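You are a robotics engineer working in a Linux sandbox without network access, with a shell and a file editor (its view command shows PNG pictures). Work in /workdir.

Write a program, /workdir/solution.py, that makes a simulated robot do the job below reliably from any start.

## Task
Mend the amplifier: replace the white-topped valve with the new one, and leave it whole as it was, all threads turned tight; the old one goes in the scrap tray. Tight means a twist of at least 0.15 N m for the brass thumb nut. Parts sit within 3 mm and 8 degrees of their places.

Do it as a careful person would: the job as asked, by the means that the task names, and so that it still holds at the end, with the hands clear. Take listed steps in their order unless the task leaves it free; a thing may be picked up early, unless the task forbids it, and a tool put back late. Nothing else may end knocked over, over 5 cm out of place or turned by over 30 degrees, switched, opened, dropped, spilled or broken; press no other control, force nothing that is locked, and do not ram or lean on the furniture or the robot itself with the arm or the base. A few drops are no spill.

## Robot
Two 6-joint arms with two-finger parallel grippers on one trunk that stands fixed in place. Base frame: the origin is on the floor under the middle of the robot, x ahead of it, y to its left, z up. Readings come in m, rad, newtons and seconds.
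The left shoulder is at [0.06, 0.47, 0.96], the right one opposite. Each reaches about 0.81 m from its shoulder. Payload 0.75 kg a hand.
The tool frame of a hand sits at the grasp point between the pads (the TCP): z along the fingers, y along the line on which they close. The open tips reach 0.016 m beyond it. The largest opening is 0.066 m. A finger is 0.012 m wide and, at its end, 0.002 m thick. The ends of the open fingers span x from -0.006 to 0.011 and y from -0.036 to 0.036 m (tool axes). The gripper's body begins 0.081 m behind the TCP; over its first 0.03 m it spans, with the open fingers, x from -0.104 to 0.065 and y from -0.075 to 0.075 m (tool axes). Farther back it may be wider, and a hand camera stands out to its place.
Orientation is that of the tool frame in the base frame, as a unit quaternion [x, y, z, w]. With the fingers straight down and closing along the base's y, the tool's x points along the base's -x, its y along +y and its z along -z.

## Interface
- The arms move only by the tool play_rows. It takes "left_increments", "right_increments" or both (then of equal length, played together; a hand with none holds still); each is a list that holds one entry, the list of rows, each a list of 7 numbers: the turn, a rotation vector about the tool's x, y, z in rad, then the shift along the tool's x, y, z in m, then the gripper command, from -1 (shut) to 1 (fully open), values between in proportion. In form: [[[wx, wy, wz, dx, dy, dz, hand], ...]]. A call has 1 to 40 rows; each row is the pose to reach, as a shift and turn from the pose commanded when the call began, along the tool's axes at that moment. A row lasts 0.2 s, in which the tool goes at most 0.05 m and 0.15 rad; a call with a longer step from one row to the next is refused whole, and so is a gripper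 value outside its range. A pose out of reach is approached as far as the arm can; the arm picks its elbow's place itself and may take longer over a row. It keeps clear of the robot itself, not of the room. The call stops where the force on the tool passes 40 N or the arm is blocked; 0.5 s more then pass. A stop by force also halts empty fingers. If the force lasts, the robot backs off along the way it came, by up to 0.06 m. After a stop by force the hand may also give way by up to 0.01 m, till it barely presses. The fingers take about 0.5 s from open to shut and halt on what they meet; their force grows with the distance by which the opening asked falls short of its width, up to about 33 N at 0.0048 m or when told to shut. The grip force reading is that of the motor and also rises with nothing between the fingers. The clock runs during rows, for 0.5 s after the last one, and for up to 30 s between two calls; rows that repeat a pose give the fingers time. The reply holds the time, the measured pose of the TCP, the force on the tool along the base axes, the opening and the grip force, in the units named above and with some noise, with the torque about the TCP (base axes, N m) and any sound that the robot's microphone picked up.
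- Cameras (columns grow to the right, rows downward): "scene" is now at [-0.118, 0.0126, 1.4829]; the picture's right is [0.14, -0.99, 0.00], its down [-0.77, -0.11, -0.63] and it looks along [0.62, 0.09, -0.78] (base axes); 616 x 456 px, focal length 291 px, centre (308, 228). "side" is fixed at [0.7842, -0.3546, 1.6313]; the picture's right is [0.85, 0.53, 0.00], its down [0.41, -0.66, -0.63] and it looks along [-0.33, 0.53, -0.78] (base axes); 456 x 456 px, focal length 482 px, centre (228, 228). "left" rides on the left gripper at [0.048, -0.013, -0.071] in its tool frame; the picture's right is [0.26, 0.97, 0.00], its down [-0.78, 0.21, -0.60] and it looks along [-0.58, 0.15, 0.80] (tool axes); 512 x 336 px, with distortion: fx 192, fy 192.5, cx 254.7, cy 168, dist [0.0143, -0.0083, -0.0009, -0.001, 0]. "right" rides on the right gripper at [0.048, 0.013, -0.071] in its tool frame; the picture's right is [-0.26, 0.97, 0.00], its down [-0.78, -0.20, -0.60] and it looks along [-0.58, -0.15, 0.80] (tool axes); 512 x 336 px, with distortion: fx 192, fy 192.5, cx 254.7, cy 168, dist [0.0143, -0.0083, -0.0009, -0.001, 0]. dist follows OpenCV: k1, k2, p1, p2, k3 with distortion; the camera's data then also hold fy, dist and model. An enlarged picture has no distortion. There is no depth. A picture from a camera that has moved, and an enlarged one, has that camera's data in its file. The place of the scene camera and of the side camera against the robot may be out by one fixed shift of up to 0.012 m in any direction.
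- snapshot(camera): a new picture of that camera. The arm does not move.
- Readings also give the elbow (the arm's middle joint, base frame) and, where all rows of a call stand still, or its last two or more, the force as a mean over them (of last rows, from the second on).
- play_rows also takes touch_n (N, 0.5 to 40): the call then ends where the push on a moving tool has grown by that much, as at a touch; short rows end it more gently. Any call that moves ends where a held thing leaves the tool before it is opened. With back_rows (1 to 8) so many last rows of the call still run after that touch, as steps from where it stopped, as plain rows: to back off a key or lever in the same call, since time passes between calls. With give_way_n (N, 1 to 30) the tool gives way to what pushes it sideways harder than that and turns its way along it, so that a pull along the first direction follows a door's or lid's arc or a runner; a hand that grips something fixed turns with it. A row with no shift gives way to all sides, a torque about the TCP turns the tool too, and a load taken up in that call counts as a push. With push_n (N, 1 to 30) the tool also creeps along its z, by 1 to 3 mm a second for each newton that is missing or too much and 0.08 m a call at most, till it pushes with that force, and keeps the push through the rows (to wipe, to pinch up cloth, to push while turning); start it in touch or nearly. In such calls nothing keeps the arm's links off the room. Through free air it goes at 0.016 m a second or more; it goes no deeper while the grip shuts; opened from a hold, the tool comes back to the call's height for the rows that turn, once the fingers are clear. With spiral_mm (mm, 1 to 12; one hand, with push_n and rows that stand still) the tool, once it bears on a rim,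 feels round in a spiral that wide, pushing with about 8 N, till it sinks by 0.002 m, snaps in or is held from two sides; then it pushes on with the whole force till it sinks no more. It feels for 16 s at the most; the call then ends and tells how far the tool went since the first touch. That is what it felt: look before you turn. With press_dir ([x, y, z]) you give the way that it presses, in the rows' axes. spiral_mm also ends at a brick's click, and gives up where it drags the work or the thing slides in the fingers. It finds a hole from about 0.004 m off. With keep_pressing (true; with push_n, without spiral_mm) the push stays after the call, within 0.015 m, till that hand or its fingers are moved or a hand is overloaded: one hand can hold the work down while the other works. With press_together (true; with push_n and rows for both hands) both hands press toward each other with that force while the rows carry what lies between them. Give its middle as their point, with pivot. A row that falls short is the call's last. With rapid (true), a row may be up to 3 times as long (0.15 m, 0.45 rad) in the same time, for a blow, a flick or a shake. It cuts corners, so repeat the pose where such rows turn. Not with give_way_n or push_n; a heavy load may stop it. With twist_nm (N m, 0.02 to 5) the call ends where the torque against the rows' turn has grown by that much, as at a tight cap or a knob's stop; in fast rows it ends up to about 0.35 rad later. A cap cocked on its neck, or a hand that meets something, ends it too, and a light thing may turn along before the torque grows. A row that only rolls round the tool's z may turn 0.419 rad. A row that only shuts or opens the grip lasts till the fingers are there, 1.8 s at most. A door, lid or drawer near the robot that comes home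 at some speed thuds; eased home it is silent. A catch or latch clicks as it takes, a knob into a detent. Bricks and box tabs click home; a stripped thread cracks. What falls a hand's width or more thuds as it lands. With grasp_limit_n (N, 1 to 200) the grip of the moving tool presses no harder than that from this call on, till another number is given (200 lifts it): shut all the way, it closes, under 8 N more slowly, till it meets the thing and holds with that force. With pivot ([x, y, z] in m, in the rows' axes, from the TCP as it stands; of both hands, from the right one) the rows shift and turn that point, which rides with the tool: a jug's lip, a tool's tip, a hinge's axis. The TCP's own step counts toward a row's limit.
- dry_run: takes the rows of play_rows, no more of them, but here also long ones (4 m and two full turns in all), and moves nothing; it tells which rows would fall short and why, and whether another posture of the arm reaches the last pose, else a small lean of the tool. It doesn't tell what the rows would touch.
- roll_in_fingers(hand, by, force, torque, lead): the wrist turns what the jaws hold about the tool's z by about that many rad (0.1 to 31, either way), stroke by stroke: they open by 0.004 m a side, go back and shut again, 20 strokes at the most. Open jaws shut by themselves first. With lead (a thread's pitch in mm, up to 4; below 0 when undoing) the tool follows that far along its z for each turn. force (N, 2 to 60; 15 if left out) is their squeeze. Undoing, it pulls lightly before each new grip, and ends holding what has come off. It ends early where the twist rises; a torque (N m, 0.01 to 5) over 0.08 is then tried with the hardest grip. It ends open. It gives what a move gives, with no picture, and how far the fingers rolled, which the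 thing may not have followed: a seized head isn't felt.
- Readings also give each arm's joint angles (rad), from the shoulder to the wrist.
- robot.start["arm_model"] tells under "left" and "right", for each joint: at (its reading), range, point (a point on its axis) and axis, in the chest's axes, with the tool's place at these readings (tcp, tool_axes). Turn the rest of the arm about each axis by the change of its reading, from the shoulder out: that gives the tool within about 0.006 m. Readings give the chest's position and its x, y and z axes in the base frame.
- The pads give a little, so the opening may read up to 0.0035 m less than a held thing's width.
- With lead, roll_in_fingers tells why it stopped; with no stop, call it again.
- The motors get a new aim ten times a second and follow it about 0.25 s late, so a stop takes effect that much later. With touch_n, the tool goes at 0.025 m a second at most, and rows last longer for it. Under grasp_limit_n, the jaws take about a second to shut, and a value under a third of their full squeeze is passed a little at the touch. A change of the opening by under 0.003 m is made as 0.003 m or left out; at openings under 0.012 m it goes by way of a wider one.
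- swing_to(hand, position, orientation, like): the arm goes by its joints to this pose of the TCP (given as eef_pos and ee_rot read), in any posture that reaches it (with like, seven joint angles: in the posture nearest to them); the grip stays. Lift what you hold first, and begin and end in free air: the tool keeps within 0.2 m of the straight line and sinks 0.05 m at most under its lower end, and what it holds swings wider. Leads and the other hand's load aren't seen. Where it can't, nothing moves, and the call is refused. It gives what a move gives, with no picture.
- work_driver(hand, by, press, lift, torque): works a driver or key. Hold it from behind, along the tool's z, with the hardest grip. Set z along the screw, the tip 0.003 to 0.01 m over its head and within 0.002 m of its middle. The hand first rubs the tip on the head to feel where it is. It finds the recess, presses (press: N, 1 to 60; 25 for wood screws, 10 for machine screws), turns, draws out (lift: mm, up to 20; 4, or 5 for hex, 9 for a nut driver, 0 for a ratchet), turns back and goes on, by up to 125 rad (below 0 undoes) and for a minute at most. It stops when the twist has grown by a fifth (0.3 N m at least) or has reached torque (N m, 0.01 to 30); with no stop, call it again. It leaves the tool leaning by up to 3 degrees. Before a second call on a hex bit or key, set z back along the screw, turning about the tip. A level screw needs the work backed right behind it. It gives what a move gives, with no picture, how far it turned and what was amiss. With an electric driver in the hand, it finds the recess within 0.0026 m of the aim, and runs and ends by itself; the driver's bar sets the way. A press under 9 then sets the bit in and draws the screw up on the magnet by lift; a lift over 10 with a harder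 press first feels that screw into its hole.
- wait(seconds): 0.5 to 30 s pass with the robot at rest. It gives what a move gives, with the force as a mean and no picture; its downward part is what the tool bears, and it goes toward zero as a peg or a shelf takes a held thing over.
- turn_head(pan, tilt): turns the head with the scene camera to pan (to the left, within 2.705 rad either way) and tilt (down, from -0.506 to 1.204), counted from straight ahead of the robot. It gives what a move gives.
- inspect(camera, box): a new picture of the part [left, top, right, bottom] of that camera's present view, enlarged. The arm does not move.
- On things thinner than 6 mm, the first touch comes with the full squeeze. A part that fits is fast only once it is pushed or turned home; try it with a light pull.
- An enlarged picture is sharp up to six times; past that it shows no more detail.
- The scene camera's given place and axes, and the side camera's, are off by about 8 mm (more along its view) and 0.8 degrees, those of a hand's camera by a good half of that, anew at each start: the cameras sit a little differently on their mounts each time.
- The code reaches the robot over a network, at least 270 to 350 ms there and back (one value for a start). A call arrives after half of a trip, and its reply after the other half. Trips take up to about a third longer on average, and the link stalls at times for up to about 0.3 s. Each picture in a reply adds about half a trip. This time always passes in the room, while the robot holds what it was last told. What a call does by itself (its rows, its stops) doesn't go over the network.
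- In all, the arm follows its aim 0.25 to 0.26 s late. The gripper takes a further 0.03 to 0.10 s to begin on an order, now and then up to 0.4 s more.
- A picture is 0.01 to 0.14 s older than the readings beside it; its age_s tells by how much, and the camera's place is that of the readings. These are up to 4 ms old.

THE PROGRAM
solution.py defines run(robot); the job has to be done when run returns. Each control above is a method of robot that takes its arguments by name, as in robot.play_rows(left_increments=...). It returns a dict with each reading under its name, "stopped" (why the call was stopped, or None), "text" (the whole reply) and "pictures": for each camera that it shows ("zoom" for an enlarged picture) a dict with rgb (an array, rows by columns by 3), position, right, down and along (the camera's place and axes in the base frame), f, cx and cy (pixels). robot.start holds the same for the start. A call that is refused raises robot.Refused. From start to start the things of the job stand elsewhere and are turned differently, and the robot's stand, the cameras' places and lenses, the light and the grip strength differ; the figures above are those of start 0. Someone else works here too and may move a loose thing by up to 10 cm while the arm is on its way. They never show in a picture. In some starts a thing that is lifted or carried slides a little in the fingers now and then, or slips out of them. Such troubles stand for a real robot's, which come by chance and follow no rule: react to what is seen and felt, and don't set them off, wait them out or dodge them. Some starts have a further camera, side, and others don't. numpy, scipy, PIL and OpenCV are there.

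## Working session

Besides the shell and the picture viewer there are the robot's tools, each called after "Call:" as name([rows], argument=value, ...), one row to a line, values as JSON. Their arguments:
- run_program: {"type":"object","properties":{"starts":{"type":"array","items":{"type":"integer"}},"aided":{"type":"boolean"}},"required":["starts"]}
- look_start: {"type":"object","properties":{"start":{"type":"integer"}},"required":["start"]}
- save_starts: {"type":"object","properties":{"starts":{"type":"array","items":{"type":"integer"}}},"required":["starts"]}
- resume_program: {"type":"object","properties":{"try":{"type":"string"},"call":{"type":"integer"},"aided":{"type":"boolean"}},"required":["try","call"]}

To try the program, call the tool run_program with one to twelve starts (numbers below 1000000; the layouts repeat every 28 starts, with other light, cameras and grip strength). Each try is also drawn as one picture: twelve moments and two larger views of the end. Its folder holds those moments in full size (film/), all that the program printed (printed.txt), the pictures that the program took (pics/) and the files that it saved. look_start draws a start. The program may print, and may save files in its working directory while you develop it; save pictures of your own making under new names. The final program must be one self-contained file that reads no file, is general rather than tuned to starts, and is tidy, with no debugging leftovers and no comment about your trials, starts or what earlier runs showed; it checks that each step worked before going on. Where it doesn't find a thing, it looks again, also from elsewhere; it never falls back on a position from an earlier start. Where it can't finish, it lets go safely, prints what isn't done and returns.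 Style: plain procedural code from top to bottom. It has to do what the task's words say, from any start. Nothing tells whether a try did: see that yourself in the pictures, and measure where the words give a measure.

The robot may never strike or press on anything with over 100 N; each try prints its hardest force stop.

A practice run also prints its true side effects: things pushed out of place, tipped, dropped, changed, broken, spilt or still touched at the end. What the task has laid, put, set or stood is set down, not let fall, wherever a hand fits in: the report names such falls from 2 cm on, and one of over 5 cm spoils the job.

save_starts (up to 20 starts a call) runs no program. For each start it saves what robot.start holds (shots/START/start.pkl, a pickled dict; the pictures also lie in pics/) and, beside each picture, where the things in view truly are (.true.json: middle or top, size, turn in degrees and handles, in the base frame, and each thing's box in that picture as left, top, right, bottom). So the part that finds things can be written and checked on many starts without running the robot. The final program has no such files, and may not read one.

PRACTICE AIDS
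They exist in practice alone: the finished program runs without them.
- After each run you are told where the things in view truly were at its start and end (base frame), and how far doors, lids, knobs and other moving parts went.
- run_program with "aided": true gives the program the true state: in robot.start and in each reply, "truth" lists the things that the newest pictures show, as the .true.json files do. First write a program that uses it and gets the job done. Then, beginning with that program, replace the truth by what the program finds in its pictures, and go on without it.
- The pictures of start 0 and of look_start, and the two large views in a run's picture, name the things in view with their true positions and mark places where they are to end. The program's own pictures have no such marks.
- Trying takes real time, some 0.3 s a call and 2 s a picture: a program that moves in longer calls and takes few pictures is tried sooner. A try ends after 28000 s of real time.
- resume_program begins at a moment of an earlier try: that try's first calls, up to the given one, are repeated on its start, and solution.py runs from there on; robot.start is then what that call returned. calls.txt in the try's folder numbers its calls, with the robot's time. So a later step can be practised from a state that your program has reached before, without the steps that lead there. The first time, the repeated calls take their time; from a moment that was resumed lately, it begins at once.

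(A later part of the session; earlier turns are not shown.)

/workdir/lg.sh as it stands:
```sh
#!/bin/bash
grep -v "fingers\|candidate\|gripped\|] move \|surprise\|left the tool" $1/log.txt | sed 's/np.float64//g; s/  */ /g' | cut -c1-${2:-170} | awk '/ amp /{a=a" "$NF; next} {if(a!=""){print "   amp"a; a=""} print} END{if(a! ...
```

```bash
cd /workdir && ./lg.sh runs/048_start33 200 | grep -v "^   amp" | sed 's/([-0-9.]*,[-0-9.]*)//g' | tail -120
```

```text
[176 t348] lags -0.1 1.1 2.0 4.3 [0.5, -2.3, 16.9]
[179 t353] CHECKPOINT take_off_the_bar
[179 t353] STEP scrap the old valve
[182 t358] chose 0.0 lean 0.0 yaw 47.0 crowding {}
[185 t360] checked tray 0.96 [ 0.295 -0.122 0.821]
[185 t360] chose 0.0 lean 0.0 yaw 56.0 crowding {}
[188 t367] sight tray 0.85 [ 0.2 -0.5 0. 0.7 0.3 0.1]
[195 t380] TROUBLE scrap_old_valve the amplifier was not where it had been
[195 t380] STEP scrap the old valve
[200 t389] tops {-1: np.float32(0.91830933), 1: np.float32(0.31271264)}
[215 t409] took old valve 0.0277
[216 t412] SAID left None :: heard: pop | stops so far: 4, the hardest at 40 N
[216 t412] pull 0.022 0.021 [-1.0, 1.2, -8.5] pop
[218 t413] hold old valve 0.93 [ 2.4 -1.2 -1.5 -0.2 -0.7 -0.1] at [14.4 0.1 66.8] [-0.154 -0.006 -0.988]
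[218 t413] CHECKPOINT pulled
[222 t421] hold old valve 0.97 [ 0.1 -0.1 -0.3 -0. -0. -0.1] at [14.4 0.1 66.6] [-0.153 -0.006 -0.988]
[225 t428] sight old valve 0.79 [ 4.2 -3.4 -2. -0.8 2.3 -0.6]
[227 t434] sight old valve 0.79 [-0.2 -0.2 -1.3 0.4 2.8 2.9]
[229 t439] sight old valve 0.78 [ 0.5 1. -1.7 0. 0.8 0.2]
[233 t449] took old valve 0.0279
[237 t456] hold old valve 0.86 [ 0.3 -0.5 0.8 -0.4 -0.8 -0.6] at [41.4 -0.4 6.8] [-1. 0.015 -0.006]
[237 t456] CHECKPOINT oldright
[237 t456] chose -0.08 lean 0.0 yaw 89.0 crowding {}
[241 t463] sight tray 0.91 [-0.6 -0.6 0.6 0.4 -1.2 -0.2]
[242 t463] hold old valve 0.87 [-0.2 0.1 0.3 0.5 -0.5 0. ] at [41.2 -0.4 7.5] [-1. 0.014 -0.015]
[250 t475] lags -0.6 -0.3 1.4 3.4 5.4 [-4.0, -5.6, 11.5]
[256 t482] sight old valve 0.82 [ 3. -1. 0.1 -3.3 3.7 -0.5]
[257 t482] sight tray 0.95 [ 0.4 0.2 -0.5 -0.7 0.9 0.2]
[257 t482] in tray [ 4. -3. -8.]
[257 t482] CHECKPOINT scrap_the_old_valve
[257 t482] STEP fit the new valve
[258 t489] chose 0.0 lean 0.0 yaw 54.0 crowding {}
[262 t493] checked new valve 0.75 [ 0.298 -0.118 0.815]
[262 t493] whiteness 1.0
[263 t493] checked new valve 0.4 [ 0.309 -0.093 0.756]
[264 t493] checked new valve 0.32 [ 0.407 -0.128 0.856]
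[265 t493] checked new valve 0.0 [ 0.298 -0.12 0.814]
[266 t493] checked new valve 0.0 [ 0.299 -0.145 0.814]
[267 t493] checked new valve 0.0 [ 0.275 -0.172 0.865]
[268 t493] checked new valve 0.31 [0.361 0.003 0.97 ]
[268 t493] chose 0.0 lean 0.0 yaw 45.0 crowding {}
[271 t553] checked new valve 0.79 [ 0.512 -0.129 0.797]
[271 t553] whiteness 0.09
[272 t553] checked new valve 0.37 [ 0.314 -0.016 0.767]
[273 t553] checked new valve 0.35 [ 0.311 -0.072 0.814]
[274 t553] checked new valve 0.33 [ 0.491 -0.068 0.896]
[275 t553] checked new valve 0.42 [0.554 0.066 0.825]
[276 t553] checked new valve 0.3 [ 0.501 -0.051 0.886]
[276 t553] chose 0.0 lean 5.0 yaw 37.0 crowding {}
[279 t608] sight new valve 0.75 [ 1.1 0.1 -1.7 -0.1 -1.5 0.1]
[279 t608] chose 0.26 lean 14.0 yaw 74.0 crowding {}
[284 t628] sight new valve 0.79 [-0.2 -1.1 -0.4 1.2 4.1 0.1]
[287 t638] sight new valve 0.8 [ 0.2 -0.1 -0.4 0.4 0.6 -0. ]
[294 t652] lags (no touch) -0.2 -0.5 -0.6 1.2 2.2
[295 t654] took new valve 0.0285
[297 t656] hold new valve 0.73 [ 0.2 -0.9 -0.3 1.9 0.5 -0.1] at [37.6 0.4 -3. ] [-0.963 -0.006 0.27 ]
[297 t656] CHECKPOINT newright
[301 t669] hold new valve 0.76 [ 0.2 -0.1 0. 3.5 -0.1 -0.9] at [37.8 0.3 -2.8] [-0.963 -0.007 0.268]
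[304 t678] sight new valve 0.9 [-4.3 3.2 0.7 -0.3 0.4 1.2]
[307 t681] sight new valve 0.89 [ 0. -0.1 -0.8 -0. 0.2 0.2]
[315 t691] sight new valve 0.86 [-0.4 0.2 -1. -0.1 0.4 0.5]
[321 t700] took new valve 0.0274
[326 t710] hold new valve 0.84 [ 0.5 0.7 0.3 0.7 -0.1 3.6] at [14.2 -0.9 67.8] [-0.184 0.011 -0.983]
[326 t710] CHECKPOINT newleft
[335 t727] hold new valve 0.9 [-0. 0. 0.2 0.1 0. 0.3] at [14.2 -0.9 68. ] [-0.184 0.011 -0.983]
[335 t727] valve at [-1.1 -0. 21.5 0.1 0.1 0.1] []
[341 t736] lags -0.1 0.5 0.2 1.2 2.6 4.9 [2.7, -4.3, 13.2]
[343 t736] hold new valve 0.88 [ 0. -0. 0. 0.2 0.4 0.8] at [14.6 -1. 67.9] [-0.192 0.012 -0.981]
[343 t736] valve at [ 1.1 -0.5 12.6 0.2 -0.4 -0.2] []
[347 t740] hold new valve 0.85 [ 0. 0. -0.1 0.1 -0.1 0.5] at [14.6 -1. 67.9] [-0.191 0.012 -0.981]
[347 t740] valve at [ 0.2 -0.6 20.9 -0.1 -0.1 0.3] []
[352 t748] lags -2.6 -0.6 0.4 1.5 4.0 [5.8, -6.3, 13.6]
[354 t748] hold new valve 0.88 [ 0.1 -0. -0. 0.3 0.5 1. ] at [15.1 -1.1 67.7] [-0.2 0.013 -0.98 ]
[354 t748] valve at [-0.5 -0.7 12.5 0.2 -0.1 -0.1] []
[359 t753] hold new valve 0.87 [ 0. -0. -0.1 0.3 0. 1.3] at [15.2 -1.1 67.7] [-0.201 0.013 -0.98 ]
[359 t753] valve at [ 0.8 0. 22.2 -0.2 0.2 -0. ] []
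[366 t763] lags 0.8 0.6 1.2 1.5 1.9 4.3 6.5 [6.9, -8.6, 16.4]
[368 t763] hold new valve 0.88 [ 0.1 -0. -0. 0.2 1. 0.4] at [16.2 -1.2 67.5] [-0.218 0.015 -0.976]
[368 t763] valve at [ 0.5 -2. 12.5 0.5 -0.2 0.1] []
[376 t772] hold new valve 0.9 [-0.1 0.1 -0.1 -0.1 -0.5 0.8] at [15.7 -0.9 67.5] [-0.209 0.011 -0.978]
[376 t772] valve at [ 0.9 0.3 21. -0.6 -0.2 0.1] []
[386 t786] lags -1.4 -0.9 -1.3 0.4 -1.1 -1.6 -1.5 0.4 2.7 4.7 [-3.0, 2.5, 15.4]
[388 t786] hold new valve 0.87 [ 0.8 -0.3 -0.4 1.5 5. -0.7] at [20.6 -2.6 65.9] [-0.293 0.038 -0.955]
[388 t786] valve at [-0.5 2.7 1.8 5. 0.2 0.3] []
[390 t791] pressed 12 [2.8, -4.3, 10.2] 
[392 t794] SAID left None :: heard: snap | stops so far: 4, the hardest at 40 N
[392 t794] pressed 26 [7.6, -6.9, 26.1] snap
[395 t795] hold new valve 0.93 [-1.2 0.4 -0.3 -1.5 -6.4 1.1] at [14.1 -0.7 67. ] [-0.185 0.007 -0.983]
[395 t795] valve at [-0.5 2.5 0.8 -0.3 -0.3 -0.5] []
[398 t802] CHECKPOINT fit_the_new_valve
[398 t802] STEP put on the bar
[398 t802] chose 0.81 lean 27.0 yaw -0.0 crowding {4: (2.7), 9: (2.4)}
[403 t812] sight bar 0.98 [ 8.6 0.4 -0.8 -0.1 -0.5 0.7]
[411 t822] sight bar 0.95 [-0. 0.4 0.2 0. -0. -0. ]
[419 t832] lags (no touch) -0.4 -0.4 -0.0 1.2 0.9
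[420 t834] took bar 0.0372
[422 t836] hold bar 0.89 [-0.9 1.1 -0.4 -0.5 -0.4 -0.2] at [-1.7 -1.1 5. ] [-0.37 -0.247 -0.896]
[422 t836] chose 1.91 lean 17.0 yaw 82.0 crowding {}
[434 t857] lags 1.1 1.3 0.9 0.7 1.8 3.3 5.5 [-3.0, 1.8, 13.8]
[438 t863] chose 0.0 lean 0.0 yaw -38.0 crowding {}
[442 t869] checked bar 1.0 [0.286 0.29 0.807]
[442 t869] chose 0.0 lean 0.0 yaw -38.0 crowding {}
[444 t874] sight bar 1.0 [-0.6 0.7 -0.1 -0.4 -2.7 0. ]
[444 t874] chose -2.72 lean 25.0 yaw 83.0 crowding {}
[444 t874] via home
[447 t883] TROUBLE put_on_bar a pose is beyond the left arm's joints
[449 t886] STEP put on the bar
[449 t886] chose -2.72 lean 25.0 yaw 83.0 crowding {}
[449 t886] TROUBLE put_on_bar a pose is beyond the left arm's joints
[451 t890] STEP put on the bar
[451 t890] chose -2.72 lean 25.0 yaw 83.0 crowding {}
[451 t890] via home
[453 t898] TROUBLE put_on_bar a pose is beyond the left arm's joints
[455 t902] STEP put on the bar
[455 t902] chose -2.72 lean 25.0 yaw 83.0 crowding {}
[455 t902] TROUBLE put_on_bar a pose is beyond the left arm's joints
[457 t906] STEP put on the bar
[457 t906] chose -2.72 lean 25.0 yaw 83.0 crowding {}
[457 t906] via home
[459 t914] TROUBLE put_on_bar a pose is beyond the left arm's joints
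```

View /workdir/runs/048_start33/film.png

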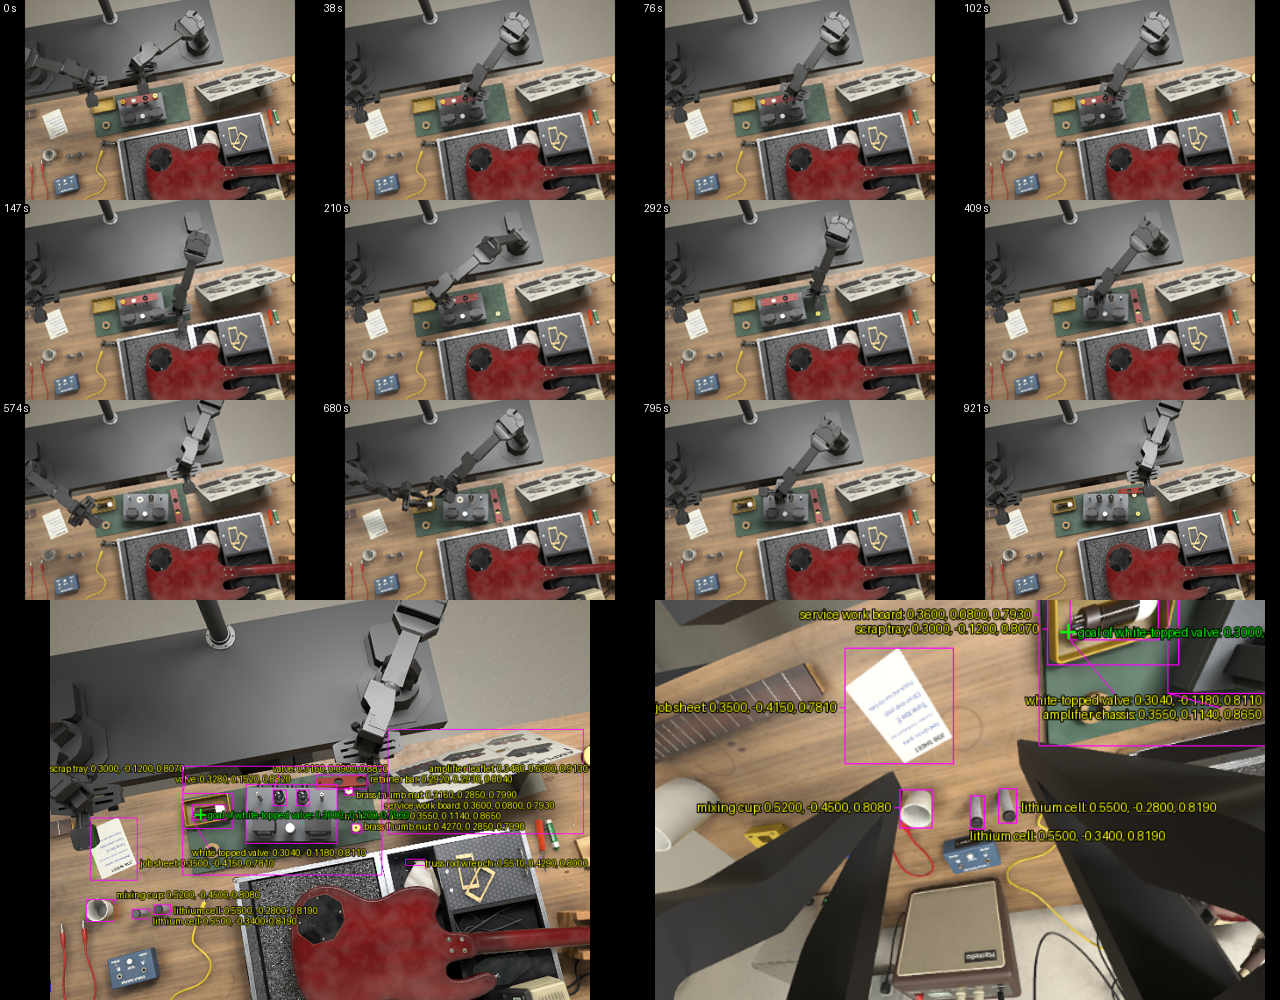

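```bash
cd /workdir && ./lg.sh runs/048_start33 260 | grep -v "^   amp" | awk '/STEP take off the bar/{f=1} f{print} /STEP scrap the old/{if(f) exit}' | head -80
```

```text
[149 t301] STEP take off the bar
[161 t321] took bar 0.0351
[163 t324] hold bar 0.83 [-1. -1.2 -2.1 -1.4 11.8 -0.4] at [ 2. -0.3 -4.9] [-0.209 -0.021 -0.978]
[163 t324] CHECKPOINT barheld
[164 t327] SAID left stopped in row 4 (left hand): the force on the tool passed its limit at 40 N (the readings are from after the stop); the commanded pose is now the measured one :: stops so far: 1, the hardest at 40 N | stopped in row 4 (left hand): the for
[165 t328] SAID left stopped in row 3 (left hand): the force on the tool passed its limit at 40 N (the readings are from after the stop); the commanded pose is now the measured one :: stops so far: 2, the hardest at 40 N | stopped in row 3 (left hand): the for
[166 t330] SAID left stopped in row 3 (left hand): the force on the tool passed its limit at 40 N (the readings are from after the stop); the commanded pose is now the measured one :: stops so far: 3, the hardest at 40 N | stopped in row 3 (left hand): the for
[166 t330] TROUBLE take_off_bar the left arm was stopped: stopped in row 3 (left hand): the force on the tool passed its limit at 40 N (the readings are from after the stop); the commanded pose is now the measured one
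[166 t330] STEP take off the bar
[167 t331] SAID left stopped in row 3 (left hand): the force on the tool passed its limit at 40 N (the readings are from after the stop); the commanded pose is now the measured one :: stops so far: 4, the hardest at 40 N | stopped in row 3 (left hand): the for
[168 t333] SAID left None :: stops so far: 4, the hardest at 40 N
[176 t348] lags -0.1(-1.8,0.9) 1.1(-1.0,1.2) 2.0(-0.8,1.5) 4.3(-0.9,1.5) [0.5, -2.3, 16.9]
[179 t353] CHECKPOINT take_off_the_bar
[179 t353] STEP scrap the old valve
```

```bash
cd /workdir && cat src/a_base.py | cut -c1-220 | head -280
```

```text
"""Replaces the white-topped valve of the amplifier.

The left hand works on the amplifier; the right hand serves the scrap tray and fetches the new valve.
Things are located by fitting outlines of simple shape models to the hand cameras' pictures. Every look
at the amplifier also refines an estimate of the arms' joint errors, so all poses below are true ones.
Poses are 4x4 matrices, lengths are in metres.
"""
import cv2
import numpy as np
from scipy.spatial import ConvexHull
from scipy.spatial.transform import Rotation

inv, norm = np.linalg.inv, np.linalg.norm
UP = np.array([0.0, 0.0, 1.0])
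DOWN = np.diag([-1.0, 1.0, -1.0])
JOINTS = [0, 1, 3, 4, 5, 6]
HOME_JOINTS = (0.8, 0.0, 1.8, 0.0, 1.3, 0.0)
STIFFNESS = np.array([100, 220, 220, 30, 40, 10])
USUAL_SAG = np.array([0, -0.006, -0.002, -0.003, 0, 0])
ROLL_LIMIT = 2.85
WRIST_NEAREST, WRIST_REACH = 0.18, 0.57
TRAVEL_HEIGHT, LOAD_HEIGHT = 1.0, 0.96
FINGER_TIP = 0.016
ROLLING_LEAN = np.radians(5.5)
SHORT_STROKE = np.radians(48)
TOP_GRIP_LEAN = np.radians(10)
CONVINCING = 0.66
EDGE_ERROR = 2.0
WHITE = 0.55
ATTEMPTS = 5
ALL_ROUND = np.radians(np.arange(-180, 180, 15))
SEEKING = [0.00045 * np.sqrt(k) * np.array([np.cos(2.4 * k), np.sin(2.4 * k)]) for k in range(14)]

# Heights over the bench top, and places along the bar, in the amplifier's frame (x back, y along the bar).
BENCH_HEIGHT = 0.78
BOARD_TOP = 0.012
CHASSIS_TOP = 0.062
VALVE_SEAT = 0.055
SOCKET_TOP = 0.0663
BAR_TOP = 0.152
STUD_Y = 0.085
SOCKET_Y = 0.032
PARKING_X, PARKING_Y, NUT_SPACING = 0.04, 0.197, 0.11

BAR_THICKNESS = 0.008
BAR_WIDTH = 0.038
DEEP_BAR_GRIP, SHALLOW_BAR_GRIP = 0.018, 0.0073
NUT_HEIGHT = 0.014
VALVE_LENGTH = 0.094
VALVE_RADIUS = 0.015
TRAY_DEPTH = 0.026
THREAD = 0.006
PITCH = 0.001
TIGHTENING_TORQUE = 0.3
LIGHT_GRIP, FIRM_GRIP, FULL_GRIP = 8, 20, 200

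# Colour changes from the outside to the inside of an outline.
RED, YELLOW, BLUE, GREEN = (1, -1, 0), (1, 1, -2), (0, -1, 1), (-1, 1, 0)
ANY, DULL, BRIGHT, DARK = (0, 0, 0), (0, -1, 0), (1, 1, 1), (-1, -1, -1)

world = {}


class Trouble(Exception):
    """A step that could not be done."""


# ---------------------------------------------------------------- geometry

def rotation(vector):
    return Rotation.from_rotvec(vector).as_matrix()


def rotation_vector(matrix):
    return Rotation.from_matrix(matrix).as_rotvec()


def frame(position=(0, 0, 0), axes=np.eye(3)):
    pose = np.eye(4)
    pose[:3, :3], pose[:3, 3] = axes, position
    return pose


def spin(angle):
    return frame(axes=rotation(UP * angle))


def apply(pose, points):
    return np.asarray(points, float) @ pose[:3, :3].T + pose[:3, 3]


def raised(pose, height):
    return frame(UP * height) @ pose


def turned_about(pose, vector, centre):
    axes = rotation(vector)
    return frame(centre - axes @ centre, axes) @ pose


def difference(goal, pose):
    """The shift and the turn that take pose to goal."""
    return np.r_[goal[:3, 3] - pose[:3, 3], rotation_vector(goal[:3, :3] @ pose[:3, :3].T)]


def between(start, goal, share):
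    step = difference(goal, start) * share
    return frame(start[:3, 3] + step[:3], rotation(step[3:]) @ start[:3, :3])


def unit(vector):
    return np.asarray(vector, float) / max(norm(vector), 1e-12)


def tilt_between(a, b):
    """The smallest turn that takes direction a to direction b."""
    return unit(np.cross(a, b)) * np.arctan2(norm(np.cross(a, b)), np.dot(a, b))


def backed(pose, distance):
    """A tool pose, drawn back along its fingers."""
    return pose @ frame((0, 0, -distance))


def squared(pose, across):
    """The pose of a round thing, spun about its own z until its y is as near as can be to across."""
    return pose @ spin(heading(across @ pose[:3, :3]) - np.pi / 2)


def heading(direction):
    return np.arctan2(direction[1], direction[0])


def wrap(angle):
    return (angle + np.pi) % (2 * np.pi) - np.pi


def on_amplifier(x=0.0, y=0.0, z=0.0):
    return world["amplifier"] @ frame((x, y, z))


# ---------------------------------------------------------------- shape models

def part(points, cue=ANY, solid=True, weight=1.0, above=-np.inf):
    """A convex piece of a model. Solid pieces hide others; weight 0 leaves its own outline unused."""
    points = np.array(points, float)
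    return {"points": points, "cue": unit(cue), "weight": weight, "above": above,
            "faces": np.unique(ConvexHull(points).equations.round(6), axis=0) if solid else None}


def lathe(profile, x=0.0, y=0.0):
    angles = np.arange(40) * 2 * np.pi / 40
    return np.vstack([np.c_[x + r * np.cos(angles), y + r * np.sin(angles), np.full(40, z)] for r, z in profile])


def slab(xs, ys, zs, radius=0.0):
    (x0, x1), (y0, y1) = sorted(xs), sorted(ys)
    corners = [(x1 - radius, y1 - radius), (x0 + radius, y1 - radius),
               (x0 + radius, y0 + radius), (x1 - radius, y0 + radius)]
    arc = np.linspace(0, np.pi / 2, 6 if radius else 1)
    return np.array([(x + radius * np.cos(a + k * np.pi / 2), y + radius * np.sin(a + k * np.pi / 2), z)
                     for z in zs for k, (x, y) in enumerate(corners) for a in arc])


def placed(pose, model):
    """The model's pieces, carried into the frame in which pose is given."""
    return [dict(p, points=apply(pose, p["points"]), faces=None if p["faces"] is None else p["faces"] @ inv(pose))
            for p in model]


def corners_of(model):
    return np.vstack([piece["points"] for piece in model])


def screens(model):
    return [dict(p, weight=0) for p in model if p["faces"] is not None]


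def marks(model, cues):
    """The model with other colour changes to look for; None leaves a piece's outline out."""
    return [dict(p, cue=unit(cue or ANY), weight=float(cue is not None)) for p, cue in zip(model, cues)]


def finger_tips(opening):
    sections = [((-0.0013, 0.0086), (0.0, 0.0018), FINGER_TIP), ((-0.0154, 0.0166), (0.0038, 0.0194), -0.024)]
    return [part([(x, side * (opening / 2 + y), z) for xs, ys, z in sections for x in xs for y in ys],
                 DARK, above=-0.023) for side in (-1, 1)]


def whole_fingers(opening):
    sections = [((-0.0015, 0.009), (0.0, 0.002), FINGER_TIP), ((-0.028, 0.03), (0.005, 0.05), -0.055)]
    return [part([(x, side * (opening / 2 + y), z) for xs, ys, z in sections for x in xs for y in ys], weight=0)
            for side in (-1, 1)]


def hand_points(opening):
    """Points over the fingers' outsides, their rail, the block and camera beside it and the wrist, in the tool's frame."""
    fingers = [(0.0035 + x * (0.005 + 0.28 * back), side * (opening / 2 + 0.002 + 0.44 * back), FINGER_TIP - back)
               for back in np.arange(0, 0.09, 0.01) for x in (-1, 0, 1) for side in (-1, 1)]
    rail = np.mgrid[-0.032:0.032:5j, -0.075:0.075:11j, -0.072:-0.11:2j].reshape(3, -1).T
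    block = np.mgrid[-0.104:-0.04:5j, -0.025:0.025:4j, -0.081:-0.12:2j].reshape(3, -1).T
    return np.vstack([fingers, rail, block, lathe([(0.018, -0.06)], 0.048)[::4], lathe([(0.06, -0.16), (0.06, -0.2)])[::3]])


# The origins of nut, bar and tray lie in the middle of their tops, a valve's at the end of its spigot.
NUT = [part(lathe([(0.01205, 0)]), solid=False, weight=2),
       part(lathe([(0.00336, 0)]), solid=False, weight=2),
       part(lathe([(0.0121, 0), (0.0121, -0.0101)]), YELLOW, weight=0.2),
       part(lathe([(0.00336, -0.0139)]), solid=False, weight=2),
       part(lathe([(0.0065, -0.0139)]), solid=False),
       part(lathe([(0.007, -0.0101), (0.007, -0.0132)])),
       part(lathe([(0.012, -0.01)]), solid=False, weight=0.3)]
BAR = [part(slab((-0.019, 0.019), (-0.098, 0.098), (-BAR_THICKNESS, 0), 0.006), RED),
       *(part(lathe([(0.0133, 0)], 0, y), GREEN, solid=False) for y in (-SOCKET_Y, SOCKET_Y))]
VALVE_ENDS = [part(lathe([(0.0156, 0.0134), (0.0156, 0.0281)]), weight=2),
              part(lathe([(0.01425, 0.0703), (0.01425, 0.0825), (0.0135, 0.086), (0.0125, 0.0885), (0.0099, 0.091),
                          (0.005, 0.0931), (0.001, 0.0938)])),
              part(lathe([(0.002, 0.0012), (0.0036, 0.003), (0.0036, 0.0134)]), weight=0.3)]
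OLD_VALVE = VALVE_ENDS + [part(lathe([(0.0141, 0.0281), (0.0141, 0.0703)]), weight=0.2)]
NEW_VALVE = VALVE_ENDS + [*(part(lathe([(0.01226, z - 0.0005), (0.01226, z + 0.0005)]), BRIGHT) for z in (0.0341, 0.0659)),
                          part(lathe([(0.0078, 0.0341), (0.0078, 0.0659)]), weight=0.3)]
TRAY = [part(slab((-0.065, 0.065), (-0.0375, 0.0375), [0], 0.008), solid=False),
        part(slab((-0.0624, 0.0624), (-0.0349, 0.0349), [0], 0.006), solid=False, weight=0.5),
        part(slab((-0.065, 0.065), (-0.0375, 0.0375), (-0.03, 0), 0.008), YELLOW, solid=False)]
DECK = [part(slab((-0.035, 0.115), (-0.1252, 0.1252), [CHASSIS_TOP]), solid=False),
        *(part(lathe([(0.017, CHASSIS_TOP), (0.0181, SOCKET_TOP)], 0, y), BRIGHT) for y in (-SOCKET_Y, SOCKET_Y))]
HOLES = [part(lathe([(0.0044, SOCKET_TOP)]), DARK, solid=False),
         *(part(lathe([(0.0016, SOCKET_TOP)], x, y), DARK, solid=False) for x, y, _ in lathe([(0.0089, 0)])[::5])]
BACK_ROW = [part(lathe([(0.0138, 0.1097)], 0.0848), BRIGHT, solid=False, weight=0.5),
            part(lathe([(0.0138, 0.109), (0.0138, CHASSIS_TOP)], 0.0848), weight=0),
            *(part(slab((0.065, 0.095), ys, [0.1214]), solid=False, weight=0.5) for ys in ((-0.1, -0.04), (0.04, 0.11))),
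            *(part(slab((0.055, 0.105), ys, (CHASSIS_TOP, 0.12)), weight=0) for ys in ((-0.1, -0.04), (0.04, 0.11)))]
POSTS = [part(lathe(profile, 0, y), solid=len(profile) > 1, weight=weight) for y in (-STUD_Y, STUD_Y)
         for profile, weight in (([(0.005, CHASSIS_TOP), (0.005, BAR_TOP - BAR_THICKNESS)], 1),
                                 ([(0.003, BAR_TOP - BAR_THICKNESS), (0.003, 0.1575), (0.002, 0.1588)], 1),
                                 ([(0.0019, 0.159)], 1))]

# Heights on which a loose thing may lie, each with the corners of its extent, in the amplifier's frame.
LEVELS = [(BOARD_TOP, (-1, -1), (1, 1)), (CHASSIS_TOP, (-0.04, -0.13), (0.12, 0.13)), (BAR_TOP, (-0.04, -0.11), (0.11, 0.11))]

# Boxes that the hands keep out of, as lowest and highest corners in the amplifier's frame.
KEEP_OUT = [((-1, -1, -1), (1, 1, -0.003)),                     # the bench
            ((-0.08, -0.28, -1), (0.14, 0.26, BOARD_TOP - 0.003)),
            ((0.063, -0.237, -1), (0.107, -0.193, 0.026)),      # the board's valve stand
            ((-0.05, -0.1, -1), (0.0, 0.1, 0.045)),             # the knobs
            ((-0.035, -0.125, -1), (0.115, 0.125, CHASSIS_TOP - 0.003)),
            ((0.055, -0.11, -1), (0.105, 0.11, 0.122)),         # the transformers
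            ((-0.005, -0.09, -1), (0.005, -0.08, 0.16)),        # the posts
            ((-0.005, 0.08, -1), (0.005, 0.09, 0.16)),
            ((0.15, -0.17, -1), (1, 1, 0.1)),                   # whatever stands behind the board
            ((-0.06, 0.288, -1), (1, 1, 0.27))]                 # or to its left


def amplifier_model():
    """The amplifier with the parts that are on it now."""
    model = DECK + BACK_ROW + POSTS
    for side in (-1, 1):
        if side in world["valves"]:
            model += placed(frame((0, side * SOCKET_Y, VALVE_SEAT)), marks(OLD_VALVE, [ANY, ANY, None, None]))
        else:
            model += placed(frame((0, side * SOCKET_Y, 0)), HOLES)
    if world["bar on"]:
        model += placed(frame((0, 0, BAR_TOP)), BAR)
    for side in world["nuts"]:
        model += placed(frame((0, side * STUD_Y, BAR_TOP + NUT_HEIGHT)), NUT)
    return model
```

```bash
cd /workdir && cat src/c_motion.py
```

```text
# ---------------------------------------------------------------- the arms

def kinematics(arm, joints):
    """The tool pose that the robot reads at these joint angles, and its Jacobian."""
    pose, axes, points = world["chest"], [], []
    for angle, (at, axis, point) in zip(joints, arm["joints"]):
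        axes.append(pose[:3, :3] @ axis)
        points.append(apply(pose, point))
        pose = pose @ turned_about(np.eye(4), axis * (angle - at), point)
    pose = pose @ arm["tool"]
    return pose, np.c_[np.cross(axes, pose[:3, 3] - np.array(points)), axes].T


def joints_for(arm, pose, joints):
    """The joint angles, near the given ones, that come nearest to a pose."""
    for _ in range(80):
        reached, jacobian = kinematics(arm, joints)
        error = difference(pose, reached)
        if norm(error) < 1e-5:
            break
        step = np.linalg.solve(jacobian.T @ jacobian + (1e-6 + 0.05 * norm(error[:3])) * np.eye(6), jacobian.T @ error)
        joints = joints + step * min(1, 0.3 / np.abs(step).max())
    return joints


def reading(arm, name):
    return world["reply"][f"{arm['name']}_{name}"]


def read_pose(arm):
    return frame(reading(arm, "eef_pos"), Rotation.from_quat(reading(arm, "ee_rot")).as_matrix())


def read_joints(arm):
    return joints_for(arm, read_pose(arm), np.array(reading(arm, "joint angles"))[JOINTS])


def true_pose(arm, joints=None):
    error = world["errors"][arm["errors"]]
    return frame(error[6:]) @ kinematics(arm, (read_joints(arm) if joints is None else joints) + error[:6])[0]


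def true_joints_for(arm, pose, joints):
    error = world["errors"][arm["errors"]]
    joints = joints_for(arm, frame(-error[6:]) @ pose, joints + error[:6]) - error[:6]
    if norm(difference(pose, true_pose(arm, joints))) > 0.001:
        raise Trouble(f"a pose is out of the {arm['name']} arm's reach")
    return joints


def picture_pose(picture):
    axes = np.array([picture["right"], picture["down"], picture["along"]]).T
    return frame(picture["position"], Rotation.from_matrix(axes).as_matrix())


def set_up(robot):
    """Reads the arms' build. The errors are the amplifier's place and turn, then 6 joints and a shift an arm."""
    start = robot.start
    world.update({"robot": robot, "reply": start, "errors": np.zeros(22), "doubt": np.zeros((22, 22)),
                  "chest": frame(start["chest position"]), "valves": {-1, 1}, "nuts": {-1, 1}, "bar on": True,
                  "amplifier": None, "heard": ""})
    for name, errors in (("left", slice(4, 13)), ("right", slice(13, 22))):
        model = start["arm_model"][name]
        arm = world[name] = {
            "name": name, "errors": errors, "grip": 1.0, "thing": None, "held": None,
            "joints": [(model["at"][j], unit(model["axis"][j]), np.array(model["point"][j])) for j in JOINTS],
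            "ranges": np.array(model["range"])[JOINTS], "shoulder": apply(world["chest"], model["point"][1]),
            "tool": frame(model["tcp"], Rotation.from_matrix(np.array(model["tool_axes"]).T).as_matrix()),
            "sag": USUAL_SAG, "new here": True}
        arm["roll sense"] = np.sign(arm["joints"][5][1] @ arm["tool"][:3, 2])
        arm["given mount"] = arm["mount"] = inv(read_pose(arm)) @ picture_pose(start["pictures"][name])
        arm["aim"], jacobian = kinematics(arm, read_joints(arm))
        at_tip = np.c_[jacobian[:3], np.eye(3)] / 0.005
        spread = np.array([0.025, 0.01, 0.01, 0.05, 0.035, 0.04, 0.004, 0.004, 0.003])
        world["doubt"][errors, errors] = inv(np.diag(spread ** -2) + at_tip.T @ at_tip)


def play(arm, aims, **options):
    """Plays commanded poses as rows; returns why the call was cut short, or None."""
    rows, last = [], np.zeros(3)
    for aim in aims:
        step = inv(arm["aim"]) @ aim
        turn = rotation_vector(step[:3, :3])
        last = min((turn + unit(turn) * 2 * np.pi * k for k in (-1, 0, 1)), key=lambda v: norm(v - last))
        rows.append([float(value) for value in (*last, *step[:3, 3], arm["grip"])])
    reply = world["reply"] = world["robot"].play_rows(**{arm["name"] + "_increments": [rows]}, **options)
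    stop = reply["stopped"] or ("out of reach" if "out of reach" in reply["text"] else None)
    arm["aim"] = read_pose(arm) if stop else aims[-1]
    world["heard"] += str(reply.get("heard", ""))
    said(arm, stop)  #DEV
    thing = arm["thing"]
    if thing and reading(arm, "width") < max(thing["width"] - 0.008, thing["width"] / 2):
        lose(arm)
        raise Trouble(f"the {thing['name']} slipped out of the fingers")
    return stop


def lose(arm):
    arm["thing"].update(pose=true_pose(arm) @ arm["held"], lost=True)
    arm["thing"] = None


def stretch_of(arm):
    """How far out from the shoulder the hand is."""
    return norm((apply(read_pose(arm), (0, 0, -0.1)) - arm["shoulder"])[:2])


def slack(arm):
    """How far each joint's command has to lead it, beyond its sag, before friction lets it move."""
    return np.array([0.0025, 0.017 + (stretch_of(arm) - 0.39) * 0.035, 0.007, 0.002, 0.003, 0.003])


def follow(arm, path, free=True):
    """Leads the joints along a path. In free air, what is left over at its end tells how the joints sag."""
    lead, band, aims = joints_for(arm, arm["aim"], path[0]) - path[0], slack(arm), [arm["aim"]]
    travel = np.abs(path[-1] - path[0])
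    least = np.where(travel > 0.0015, np.minimum(0.0015, 0.3 * travel / len(path)), 0.0015)
    for before, after in zip(path, path[1:]):
        way = np.sign(after - before) * (np.abs(after - before) > least)
        lead = np.where(way != 0, arm["sag"] + way * band, np.clip(lead, arm["sag"] - band / 2, arm["sag"] + band / 2))
        last, aim = aims[-1], kinematics(arm, after + lead)[0]
        step = difference(aim, last)
        count = int(max(norm(step[:3]) / 0.048, norm(step[3:]) / 0.145)) + 1
        aims += [between(last, aim, (k + 1) / count) for k in range(count)]
    aims = aims[1:] + aims[-1:]
    for first in range(0, len(aims), 40):
        stop = play(arm, aims[first:first + 40])
        if stop:
            return stop
    if free:
        joints = read_joints(arm)
        lead = joints_for(arm, arm["aim"], joints) - joints
        moved = (joints - path[0]) * way > 0.003
        sag = np.where(moved, arm["sag"] + 0.7 * (lead - way * band - arm["sag"]),
                       np.clip(arm["sag"], lead - band, lead + band))
        arm["sag"] = np.clip(sag, USUAL_SAG - 0.018, USUAL_SAG + 0.018)
    return None


def route(arm, goal, stride=0.04, joints=None):
    """Joint angles along the straight way to a pose; the wrist rolls the way round that its range allows."""
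    path = [read_joints(arm) if joints is None else joints]
    start = true_pose(arm, path[0])
    tilt = tilt_between(start[:3, 2], goal[:3, 2])
    unrolled = frame(goal[:3, 3], rotation(tilt) @ start[:3, :3])
    count = int(max(norm(goal[:3, 3] - start[:3, 3]) / stride, norm(tilt) / 0.12)) + 1
    for k in range(count):
        path.append(true_joints_for(arm, between(start, unrolled, (k + 1) / count), path[-1]))
    path = np.array(path)
    roll_left = rotation_vector(unrolled[:3, :3].T @ goal[:3, :3])[2]
    path[:, 5] = np.linspace(path[0, 5], wrap(path[-1, 5] + arm["roll sense"] * roll_left), len(path))
    if ((path[1:] < arm["ranges"][:, 0] + 0.03) | (path[1:] > arm["ranges"][:, 1] - 0.03)).any():
        raise Trouble(f"a pose is beyond the {arm['name']} arm's joints")
    return path


def correction(arm, error, costs):
    """The joint step that makes good a small error of the hand; joints that stick more have higher costs."""
    care = np.diag([1, 1, 1, 0.05, 0.05, 0.05])
    system = np.vstack([care @ kinematics(arm, read_joints(arm))[1], np.diag(costs)])
    return np.linalg.lstsq(system, np.r_[care @ error, np.zeros(6)], rcond=None)[0]


def move(arm, goal, stride=0.04, within=None, height_within=0.0015):
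    """Goes to a pose through free air; with within, it is corrected until it is that near sideways."""
    for tries_left in (2, 1, 0):
        start = true_pose(arm)
        stop = follow(arm, route(arm, goal, min(stride, 0.02) if arm["thing"] else stride))
        if not stop:
            break
        if not tries_left or (tries_left == 1 and norm(difference(true_pose(arm), start)) < 0.01):
            raise Trouble(f"the {arm['name']} arm was stopped: {stop}")
    for _ in range(6 if within else 0):
        error = difference(goal, true_pose(arm))
        if norm(error[:2]) < within and abs(error[2]) < height_within and norm(error[3:]) < 0.02:
            break
        joints = read_joints(arm)
        follow(arm, [joints, joints + correction(arm, error, (0.01, 0.03, 0.08, 0.03, 0.01, 0.003))])
    if within: log('move', _, np.round(difference(goal, true_pose(arm)) * 1e3, 1))  #DEV


def nudge(arm, shift, stride=0.004):
    """Shifts a hand that may be touching something, and returns how far it got along that way."""
    start = true_pose(arm)
    follow(arm, route(arm, frame(shift) @ start, stride), free=False)
    return difference(true_pose(arm), start)[:3] @ unit(shift)


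def within_reach(arm, pose):
    """The pose, shifted toward or away from the shoulder as far as the arm's reach demands."""
    wrist = apply(pose, (0, 0, -0.2)) - arm["shoulder"]
    radius = np.clip(norm(wrist[:2]), WRIST_NEAREST, np.sqrt(WRIST_REACH ** 2 - wrist[2] ** 2))
    return frame((radius - norm(wrist[:2])) * unit(wrist * (1, 1, 0))) @ pose


def hang(arm, pose):
    """How far the fingertips, or what they hold, reach below a tool pose."""
    points = [(0, 0, FINGER_TIP)]
    if arm["thing"]:
        points = np.vstack([points, apply(arm["held"], corners_of(arm["thing"]["model"]))])
    return pose[2, 3] - apply(pose, points)[:, 2].min()


def aloft(arm, pose):
    """The pose, raised to the height at which the hand and its load travel."""
    height = max(TRAVEL_HEIGHT, LOAD_HEIGHT + hang(arm, pose))
    return within_reach(arm, raised(pose, height - pose[2, 3])) if pose[2, 3] < height - 0.01 else pose


def home_pose(arm):
    return reaching(arm, arm["shoulder"] * (1, 0.5, 1) + (0.26, 0, 0.1), 0)


def passable(arm, joints, *poses):
    """Whether the arm can go from these joint angles through the poses in turn."""
    try:
        for pose in poses:
            joints = route(arm, pose, 0.1, joints)[-1]
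    except Trouble:
        return False
    return abs(joints[5]) < 2.93


def travel(arm, goal):
    """Goes up, across and down to a pose, by way of the home pose if the straight way is barred."""
    start = true_pose(arm)
    if norm((goal - start)[:2, 3]) > 0.03 or norm(difference(goal, start)[3:]) > 0.3:
        stations = [aloft(arm, start), aloft(arm, goal)]
        if not passable(arm, read_joints(arm), *stations, goal):
            log('via home')  #DEV
            stations.insert(1, home_pose(arm))
        for pose in stations:
            if pose is not start and pose is not goal:
                move(arm, pose)
    move(arm, goal)


def stand_by(arm):
    """Takes a hand up and to its own side, out of the other's way."""
    pose = reaching(arm, arm["shoulder"] * (1, 0.65, 1) + (0.24, 0, 0.14), 0)
    if norm(difference(pose, true_pose(arm))) > 0.06:
        travel(arm, pose)


def obstacles(arm, point):
    """The boxes that a hand at work at a point keeps out of, each as a frame and its lowest and highest corners."""
    boxes = KEEP_OUT + [((-0.015, y - 0.015, -1), (0.015, y + 0.015, 0.15)) for y in np.multiply(list(world["valves"]), SOCKET_Y)]
    if world["bar on"]:
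        boxes += [((-0.019, -0.098, -1), (0.019, 0.098, BAR_TOP + NUT_HEIGHT * bool(world["nuts"])))]
    found = [(world["amplifier"], *box) for box in boxes]
    for thing in (world["tray"], world["bar"], *world["nut"].values()):
        if not thing["lost"] and thing is not arm["thing"]:
            corners = corners_of(thing["model"])
            low, high, local = corners.min(axis=0), corners.max(axis=0), apply(inv(thing["pose"]), point)
            if norm(local - np.clip(local, low, high)) > 0.014:
                found.append((thing["pose"], low, high))
    return found


def crowding(arm, pose, opening):
    """How deep the hand, with a margin round it, would reach into each obstacle at a pose or on its way there."""
    points = hand_points(opening)
    margin = np.clip(0.002 + 0.15 * (FINGER_TIP - points[:, 2]), 0, 0.014)
    points, depths = apply(pose, [points, points - (0, 0, 0.04)]), []
    for place, low, high in obstacles(arm, pose[:3, 3]):
        local = apply(inv(place), points)
        depths.append((np.minimum(local - low, high - local).min(axis=2) + margin).max().clip(0))
    return np.array(depths)


def choose(arm, options, opening):
    """The best of some (cost, tool pose) options that the arm reaches, counting strain and crowding against them."""
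    ranked = []
    for cost, pose in options:
        wrist = apply(pose, (0, 0, -0.2)) - arm["shoulder"]
        strain = max(norm(wrist) - WRIST_REACH, WRIST_NEAREST - norm(wrist[:2]), 0)
        if strain < 0.015:
            depths = crowding(arm, pose, opening)
            if depths.max() < 0.02:
                ranked.append((cost + 30 * strain + 150 * depths @ (1 + depths / 0.005), pose))
    home = true_joints_for(arm, home_pose(arm), np.array(HOME_JOINTS))
    for cost, pose in sorted(ranked, key=lambda option: option[0])[:250]:
        if passable(arm, home, aloft(arm, pose), pose):
            log('chose', np.round(cost, 2), 'lean', np.round(np.degrees(np.arccos(np.clip(-pose[2, 2], -1, 1)))), 'yaw', np.round(np.degrees(heading(pose[:3, 1])) - 90), 'crowding', {k: round(d * 1e3, 1) for k, d in enumerate(crowding(arm, pose, opening)) if d})  #DEV
            return pose
    raise Trouble(f"the {arm['name']} arm finds no way to get there")


def advance(arm, goal, way=-UP):
    """Creeps toward a pose along the line through it, the wrist making up for what the arm strays sideways.

    Returns whether something held the hand back.
    """
    distance, give = difference(goal, true_pose(arm))[:3] @ way, 0.011 * stretch_of(arm)
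    tip = arm["held"] if arm["thing"] else np.eye(4)
    joints, trim, least = read_joints(arm), np.zeros(6), 0.002
    for left in np.linspace(distance, 0, max(int(distance / 0.0025), 0) + 2)[1:]:
        station = frame(-left * way) @ goal
        before, joints = joints, true_joints_for(arm, station, joints) + trim
        stop = follow(arm, [before, joints], free=False)
        error = difference(station @ tip, true_pose(arm) @ tip)
        lag = error[:3] @ way
        astray = np.r_[error[:3] - lag * way, error[3:] @ way * way]
        trim = np.clip(trim + 0.6 * correction(arm, astray, (0.3, 0.3, 0.3, 0.01, 0.01, 0.003)), -0.02, 0.02)
        least = min(least, max(lag, -0.001))
        DEV.setdefault('lags', []).append('%.1f(%.1f,%.1f)' % (lag * 1e3, *(astray[:2] * 1e3)))  #DEV
        if stop or lag > least + give:
            log('   lags', *DEV.pop('lags'), reading(arm, 'force'))  #DEV
            return True
    log('   lags (no touch)', *DEV.pop('lags'))  #DEV
    return False


def holding(arm, point, yaw):
    """The tool pose that has the held thing upright at a point, with the hand at that yaw."""
    tool = inv(arm["held"])
    return frame(point) @ spin(yaw + np.pi / 2 - heading(tool[:3, 1])) @ tool


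def relaxed_aim(arm):
    return kinematics(arm, read_joints(arm) + arm["sag"])[0]


def press(arm, force):
    """Presses straight down for a moment, by leading each joint as far as its stiffness needs for that force."""
    joints = read_joints(arm)
    lead = -force * kinematics(arm, joints)[1][2] / STIFFNESS
    play(arm, [kinematics(arm, joints + arm["sag"] + share * lead)[0] for share in (0.3, 0.65, 1, 1)])
    log('pressed', force, reading(arm, 'force'), world['heard'])  #DEV
    play(arm, [between(arm["aim"], relaxed_aim(arm), share) for share in (0.35, 0.7, 1)])


def open_hand(arm, opening):
    arm["grip"], arm["thing"] = float(np.clip(opening / 0.033 - 1, -1, 1)), None
    play(arm, [relaxed_aim(arm)] * 3)


def shut_hand(arm, force):
    """Shuts the fingers and returns how far apart they stay."""
    arm["grip"] = -1.0
    play(arm, [relaxed_aim(arm)] * 5, grasp_limit_n=force)
    return reading(arm, "width")


def roll(arm, angle, step=0.4, **options):
    """Rolls the wrist about the tool's z, which is clockwise seen from above."""
    count = int(abs(angle) / step) + 1
    return play(arm, [arm["aim"] @ spin(angle * min(k + 1, count) / count) for k in range(count + 1)], **options)


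def roll_to(arm, joint_angle, **options):
    return roll(arm, arm["roll sense"] * (joint_angle - joints_for(arm, arm["aim"], read_joints(arm))[5]), **options)


def outward(arm, point):
    return unit((point - arm["shoulder"]) * (1, 1, 0))


def reaching(arm, point, yaw, distance=0.0):
    """The tool that far short of a point, fingers down and leaning outward as far as the arm's reach demands.

    At yaw 0 the camera is on the robot's side.
    """
    point = np.asarray(point, float)
    for lean in np.radians(np.arange(61)):
        axes = rotation(np.cross(outward(arm, point), UP) * lean) @ rotation(UP * yaw) @ DOWN
        if norm(point - (0.2 + distance) * axes[:, 2] - arm["shoulder"]) <= WRIST_REACH:
            break
    return backed(frame(point, axes), distance)


# ---------------------------------------------------------------- looking with the hands

def photograph(arm, target=None, width=300, subject=None):
    """A picture from a hand's camera: the whole view, or a part of that width around a point.

    The fingers hide what is behind them, and so does a held thing unless it is the subject.
    """
    box = [0, 0, 512, 336]
    if target is not None:
        whole = {"pose": true_pose(arm) @ arm["mount"], "f": 192.0, "centre": np.array([256, 168])}
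        half = np.array([width, width * 336 / 512]) / 2
        middle = np.clip(project(whole, np.asarray(target, float)), half, (512, 336) - half)
        box = [int(value) for value in (*(middle - half), *(middle + half))]
    picture = world["robot"].inspect(camera=arm["name"], box=box)
    truth(picture)  #DEV
    picture = picture["pictures"]["zoom"]
    joints = joints_for(arm, picture_pose(picture) @ inv(arm["given mount"]), read_joints(arm))
    tool, in_the_way = true_pose(arm, joints), whole_fingers(reading(arm, "width"))
    if arm["thing"] and arm["thing"] is not subject:
        in_the_way += screens(placed(arm["held"], arm["thing"]["model"]))
    return {"image": picture["rgb"].astype(np.float32), "pose": tool @ arm["mount"], "f": picture["f"],
            "centre": np.array([picture["cx"], picture["cy"]]), "joints": joints, "tool": tool,
            "screens": placed(tool, in_the_way)}


def look_at(arm, point, distance, turn=0.0):
    """Points the hand just short of a point, which its camera then sees between the fingers."""
    yaw, aside = heading(outward(arm, point)) + turn, frame((0.22 * distance, 0, 0))
    options = [(abs(extra), reaching(arm, point, yaw + extra, distance) @ aside) for extra in np.arange(-1.5, 1.6, 0.5)]
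    travel(arm, choose(arm, options, 0.066))


def calibrate_camera(arm):
    """Finds how the camera sits on the hand from its view of the open fingers, against changing backgrounds."""
    brightest, model = 0, finger_tips(reading(arm, "width"))
    for turn in (0, -0.7, -0.7, -0.7, 2.8, 0.7):
        if turn:
            roll(arm, turn)
        camera = photograph(arm, apply(true_pose(arm), (0, 0.003, 0)), 280)
        brightest = np.maximum(brightest, camera["image"])
        camera.update(image=brightest, pose=arm["given mount"], screens=[])
        guesses = [slide(camera, frame(camera["pose"][:3, 2] * depth), model, 0.01)
                   for depth in np.arange(-0.018, 0.0181, 0.003)]
        pose, quality = fit(camera, max(guesses, key=lambda g: g[1])[0], model, (0.005, 0.006))
        log('fingers', arm['name'], quality, pose[:3, 3] * 1e3, np.degrees(rotation_vector(pose[:3, :3])))  #DEV
        if quality > 0.95 or (turn == 0.7 and quality > 0.7):
            arm["mount"] = inv(pose) @ arm["given mount"]
            return
    raise Trouble(f"the {arm['name']} camera does not show its fingers clearly")


def correct_errors(arm, camera, seen):
    """One Kalman step on the amplifier's place and the arm's errors, from where the arm saw the amplifier."""
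    tool, amplifier, errors, doubt = camera["tool"], world["amplifier"], world["errors"], world["doubt"]
    effect = np.zeros((6, 22))
    effect[:3, :3] = -np.eye(3)
    effect[:, 3] = -np.r_[np.cross(UP, tool[:3, 3] - amplifier[:3, 3]), UP]
    effect[:, arm["errors"]] = np.c_[kinematics(arm, camera["joints"])[1], np.eye(6)[:, :3]]
    doubt[arm["errors"], arm["errors"]] += np.diag([0.002] * 6 + [0.0006] * 3) ** 2
    noise = np.diag([0.0002] * 3 + [0.003] * 3) ** 2 + uncertainty(camera, seen, amplifier_model(), tool[:3, 3])
    gain = doubt @ effect.T @ inv(effect @ doubt @ effect.T + noise)
    surprise = difference(amplifier @ inv(seen) @ tool, tool)
    log('surprise', np.round(surprise[:3] * 1e3, 1), np.round(np.degrees(surprise[3:]), 2), 'sd', np.round(np.sqrt(np.diag(noise))[:3] * 1e3, 2))  #DEV
    step = gain @ surprise
    errors += step
    doubt -= gain @ effect @ doubt
    world["amplifier"] = frame(step[:3]) @ amplifier @ spin(step[3])
    camera_shift = true_pose(arm, camera["joints"]) @ inv(tool)
    camera.update(tool=camera_shift @ tool, pose=camera_shift @ camera["pose"],
                  screens=placed(camera_shift, camera["screens"]))


def sight_amplifier(arm, camera, reach):
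    """Corrects the arm's errors from a picture of the amplifier; returns whether that showed it well enough."""
    model, middle = amplifier_model(), apply(inv(world["amplifier"]), camera["tool"][:3, 3])
    keep(camera, 'amp', state=(set(world['valves']), set(world['nuts']), world['bar on']))  #DEV
    guesses = (world["amplifier"], slide(camera, world["amplifier"], model, reach)[0])
    fits = [fit(camera, guess, model, (reach / 10, reach / 2), middle) for guess in guesses]
    pose, quality = max(fits, key=lambda f: f[1])
    show([camera], pose, model, quality)  #DEV
    log('amp', np.round(quality, 2))  #DEV
    if quality > 0.72:
        correct_errors(arm, camera, pose)
    return quality > 0.72


def spot_amplifier(camera, point):
    """Searches a picture for the red bar and the chassis around a point; returns the amplifier's pose or None."""
    postures, fits = [spin(angle) for angle in np.radians(np.arange(-60, 61, 4))], [(None, 0.72)]
    for model, height in ((BAR, BAR_TOP), (placed(frame(-CHASSIS_TOP * UP), DECK), CHASSIS_TOP)):
        for guess in candidates(camera, model, postures, np.r_[point[:2], BENCH_HEIGHT + height], 0.6, 2, 0.002):
            thing = {"model": amplifier_model(), "middle": (0, 0, height), "slants": [0], "turns": [0]}
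            fits.append(settle(camera, thing, raised(guess, -height), (0.02, 0.08)))
            log('spot amp', np.round(fits[-1][1], 2))  #DEV
            if fits[-1][1] > 0.85:
                return fits[-1][0]
    return max(fits, key=lambda f: f[1])[0]


def find_amplifier(arm):
    """Looks for the amplifier from one place after another, beginning where it was last seen."""
    points = [(x, y, BENCH_HEIGHT + 0.1) for x, y in ((0.42, 0.12), (0.5, 0.16), (0.34, 0.05), (0.45, 0.28), (0.42, -0.04))]
    if world["amplifier"] is not None:
        points.insert(0, on_amplifier(0.02, 0, 0.1)[:3, 3])
    for point in points:
        yaw = heading(outward(arm, point)) / 2
        travel(arm, within_reach(arm, reaching(arm, point, yaw, 0.24) @ frame((0.04, 0, 0))))
        camera = photograph(arm)
        keep(camera, 'findamp')  #DEV
        pose = spot_amplifier(camera, point)
        if pose is None:
            continue
        if world["amplifier"] is None or not arm["new here"]:
            world["amplifier"] = turned_about(pose, tilt_between(pose[:3, 2], UP), camera["tool"][:3, 3])
            world["doubt"][:4], world["doubt"][:, :4] = 0, 0
            world["doubt"][:4, :4] = np.diag([0.03, 0.03, 0.03, 0.2]) ** 2
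        correct_errors(arm, camera, pose)
        arm["new here"] = False
        return
    raise Trouble("the amplifier was not found")
```

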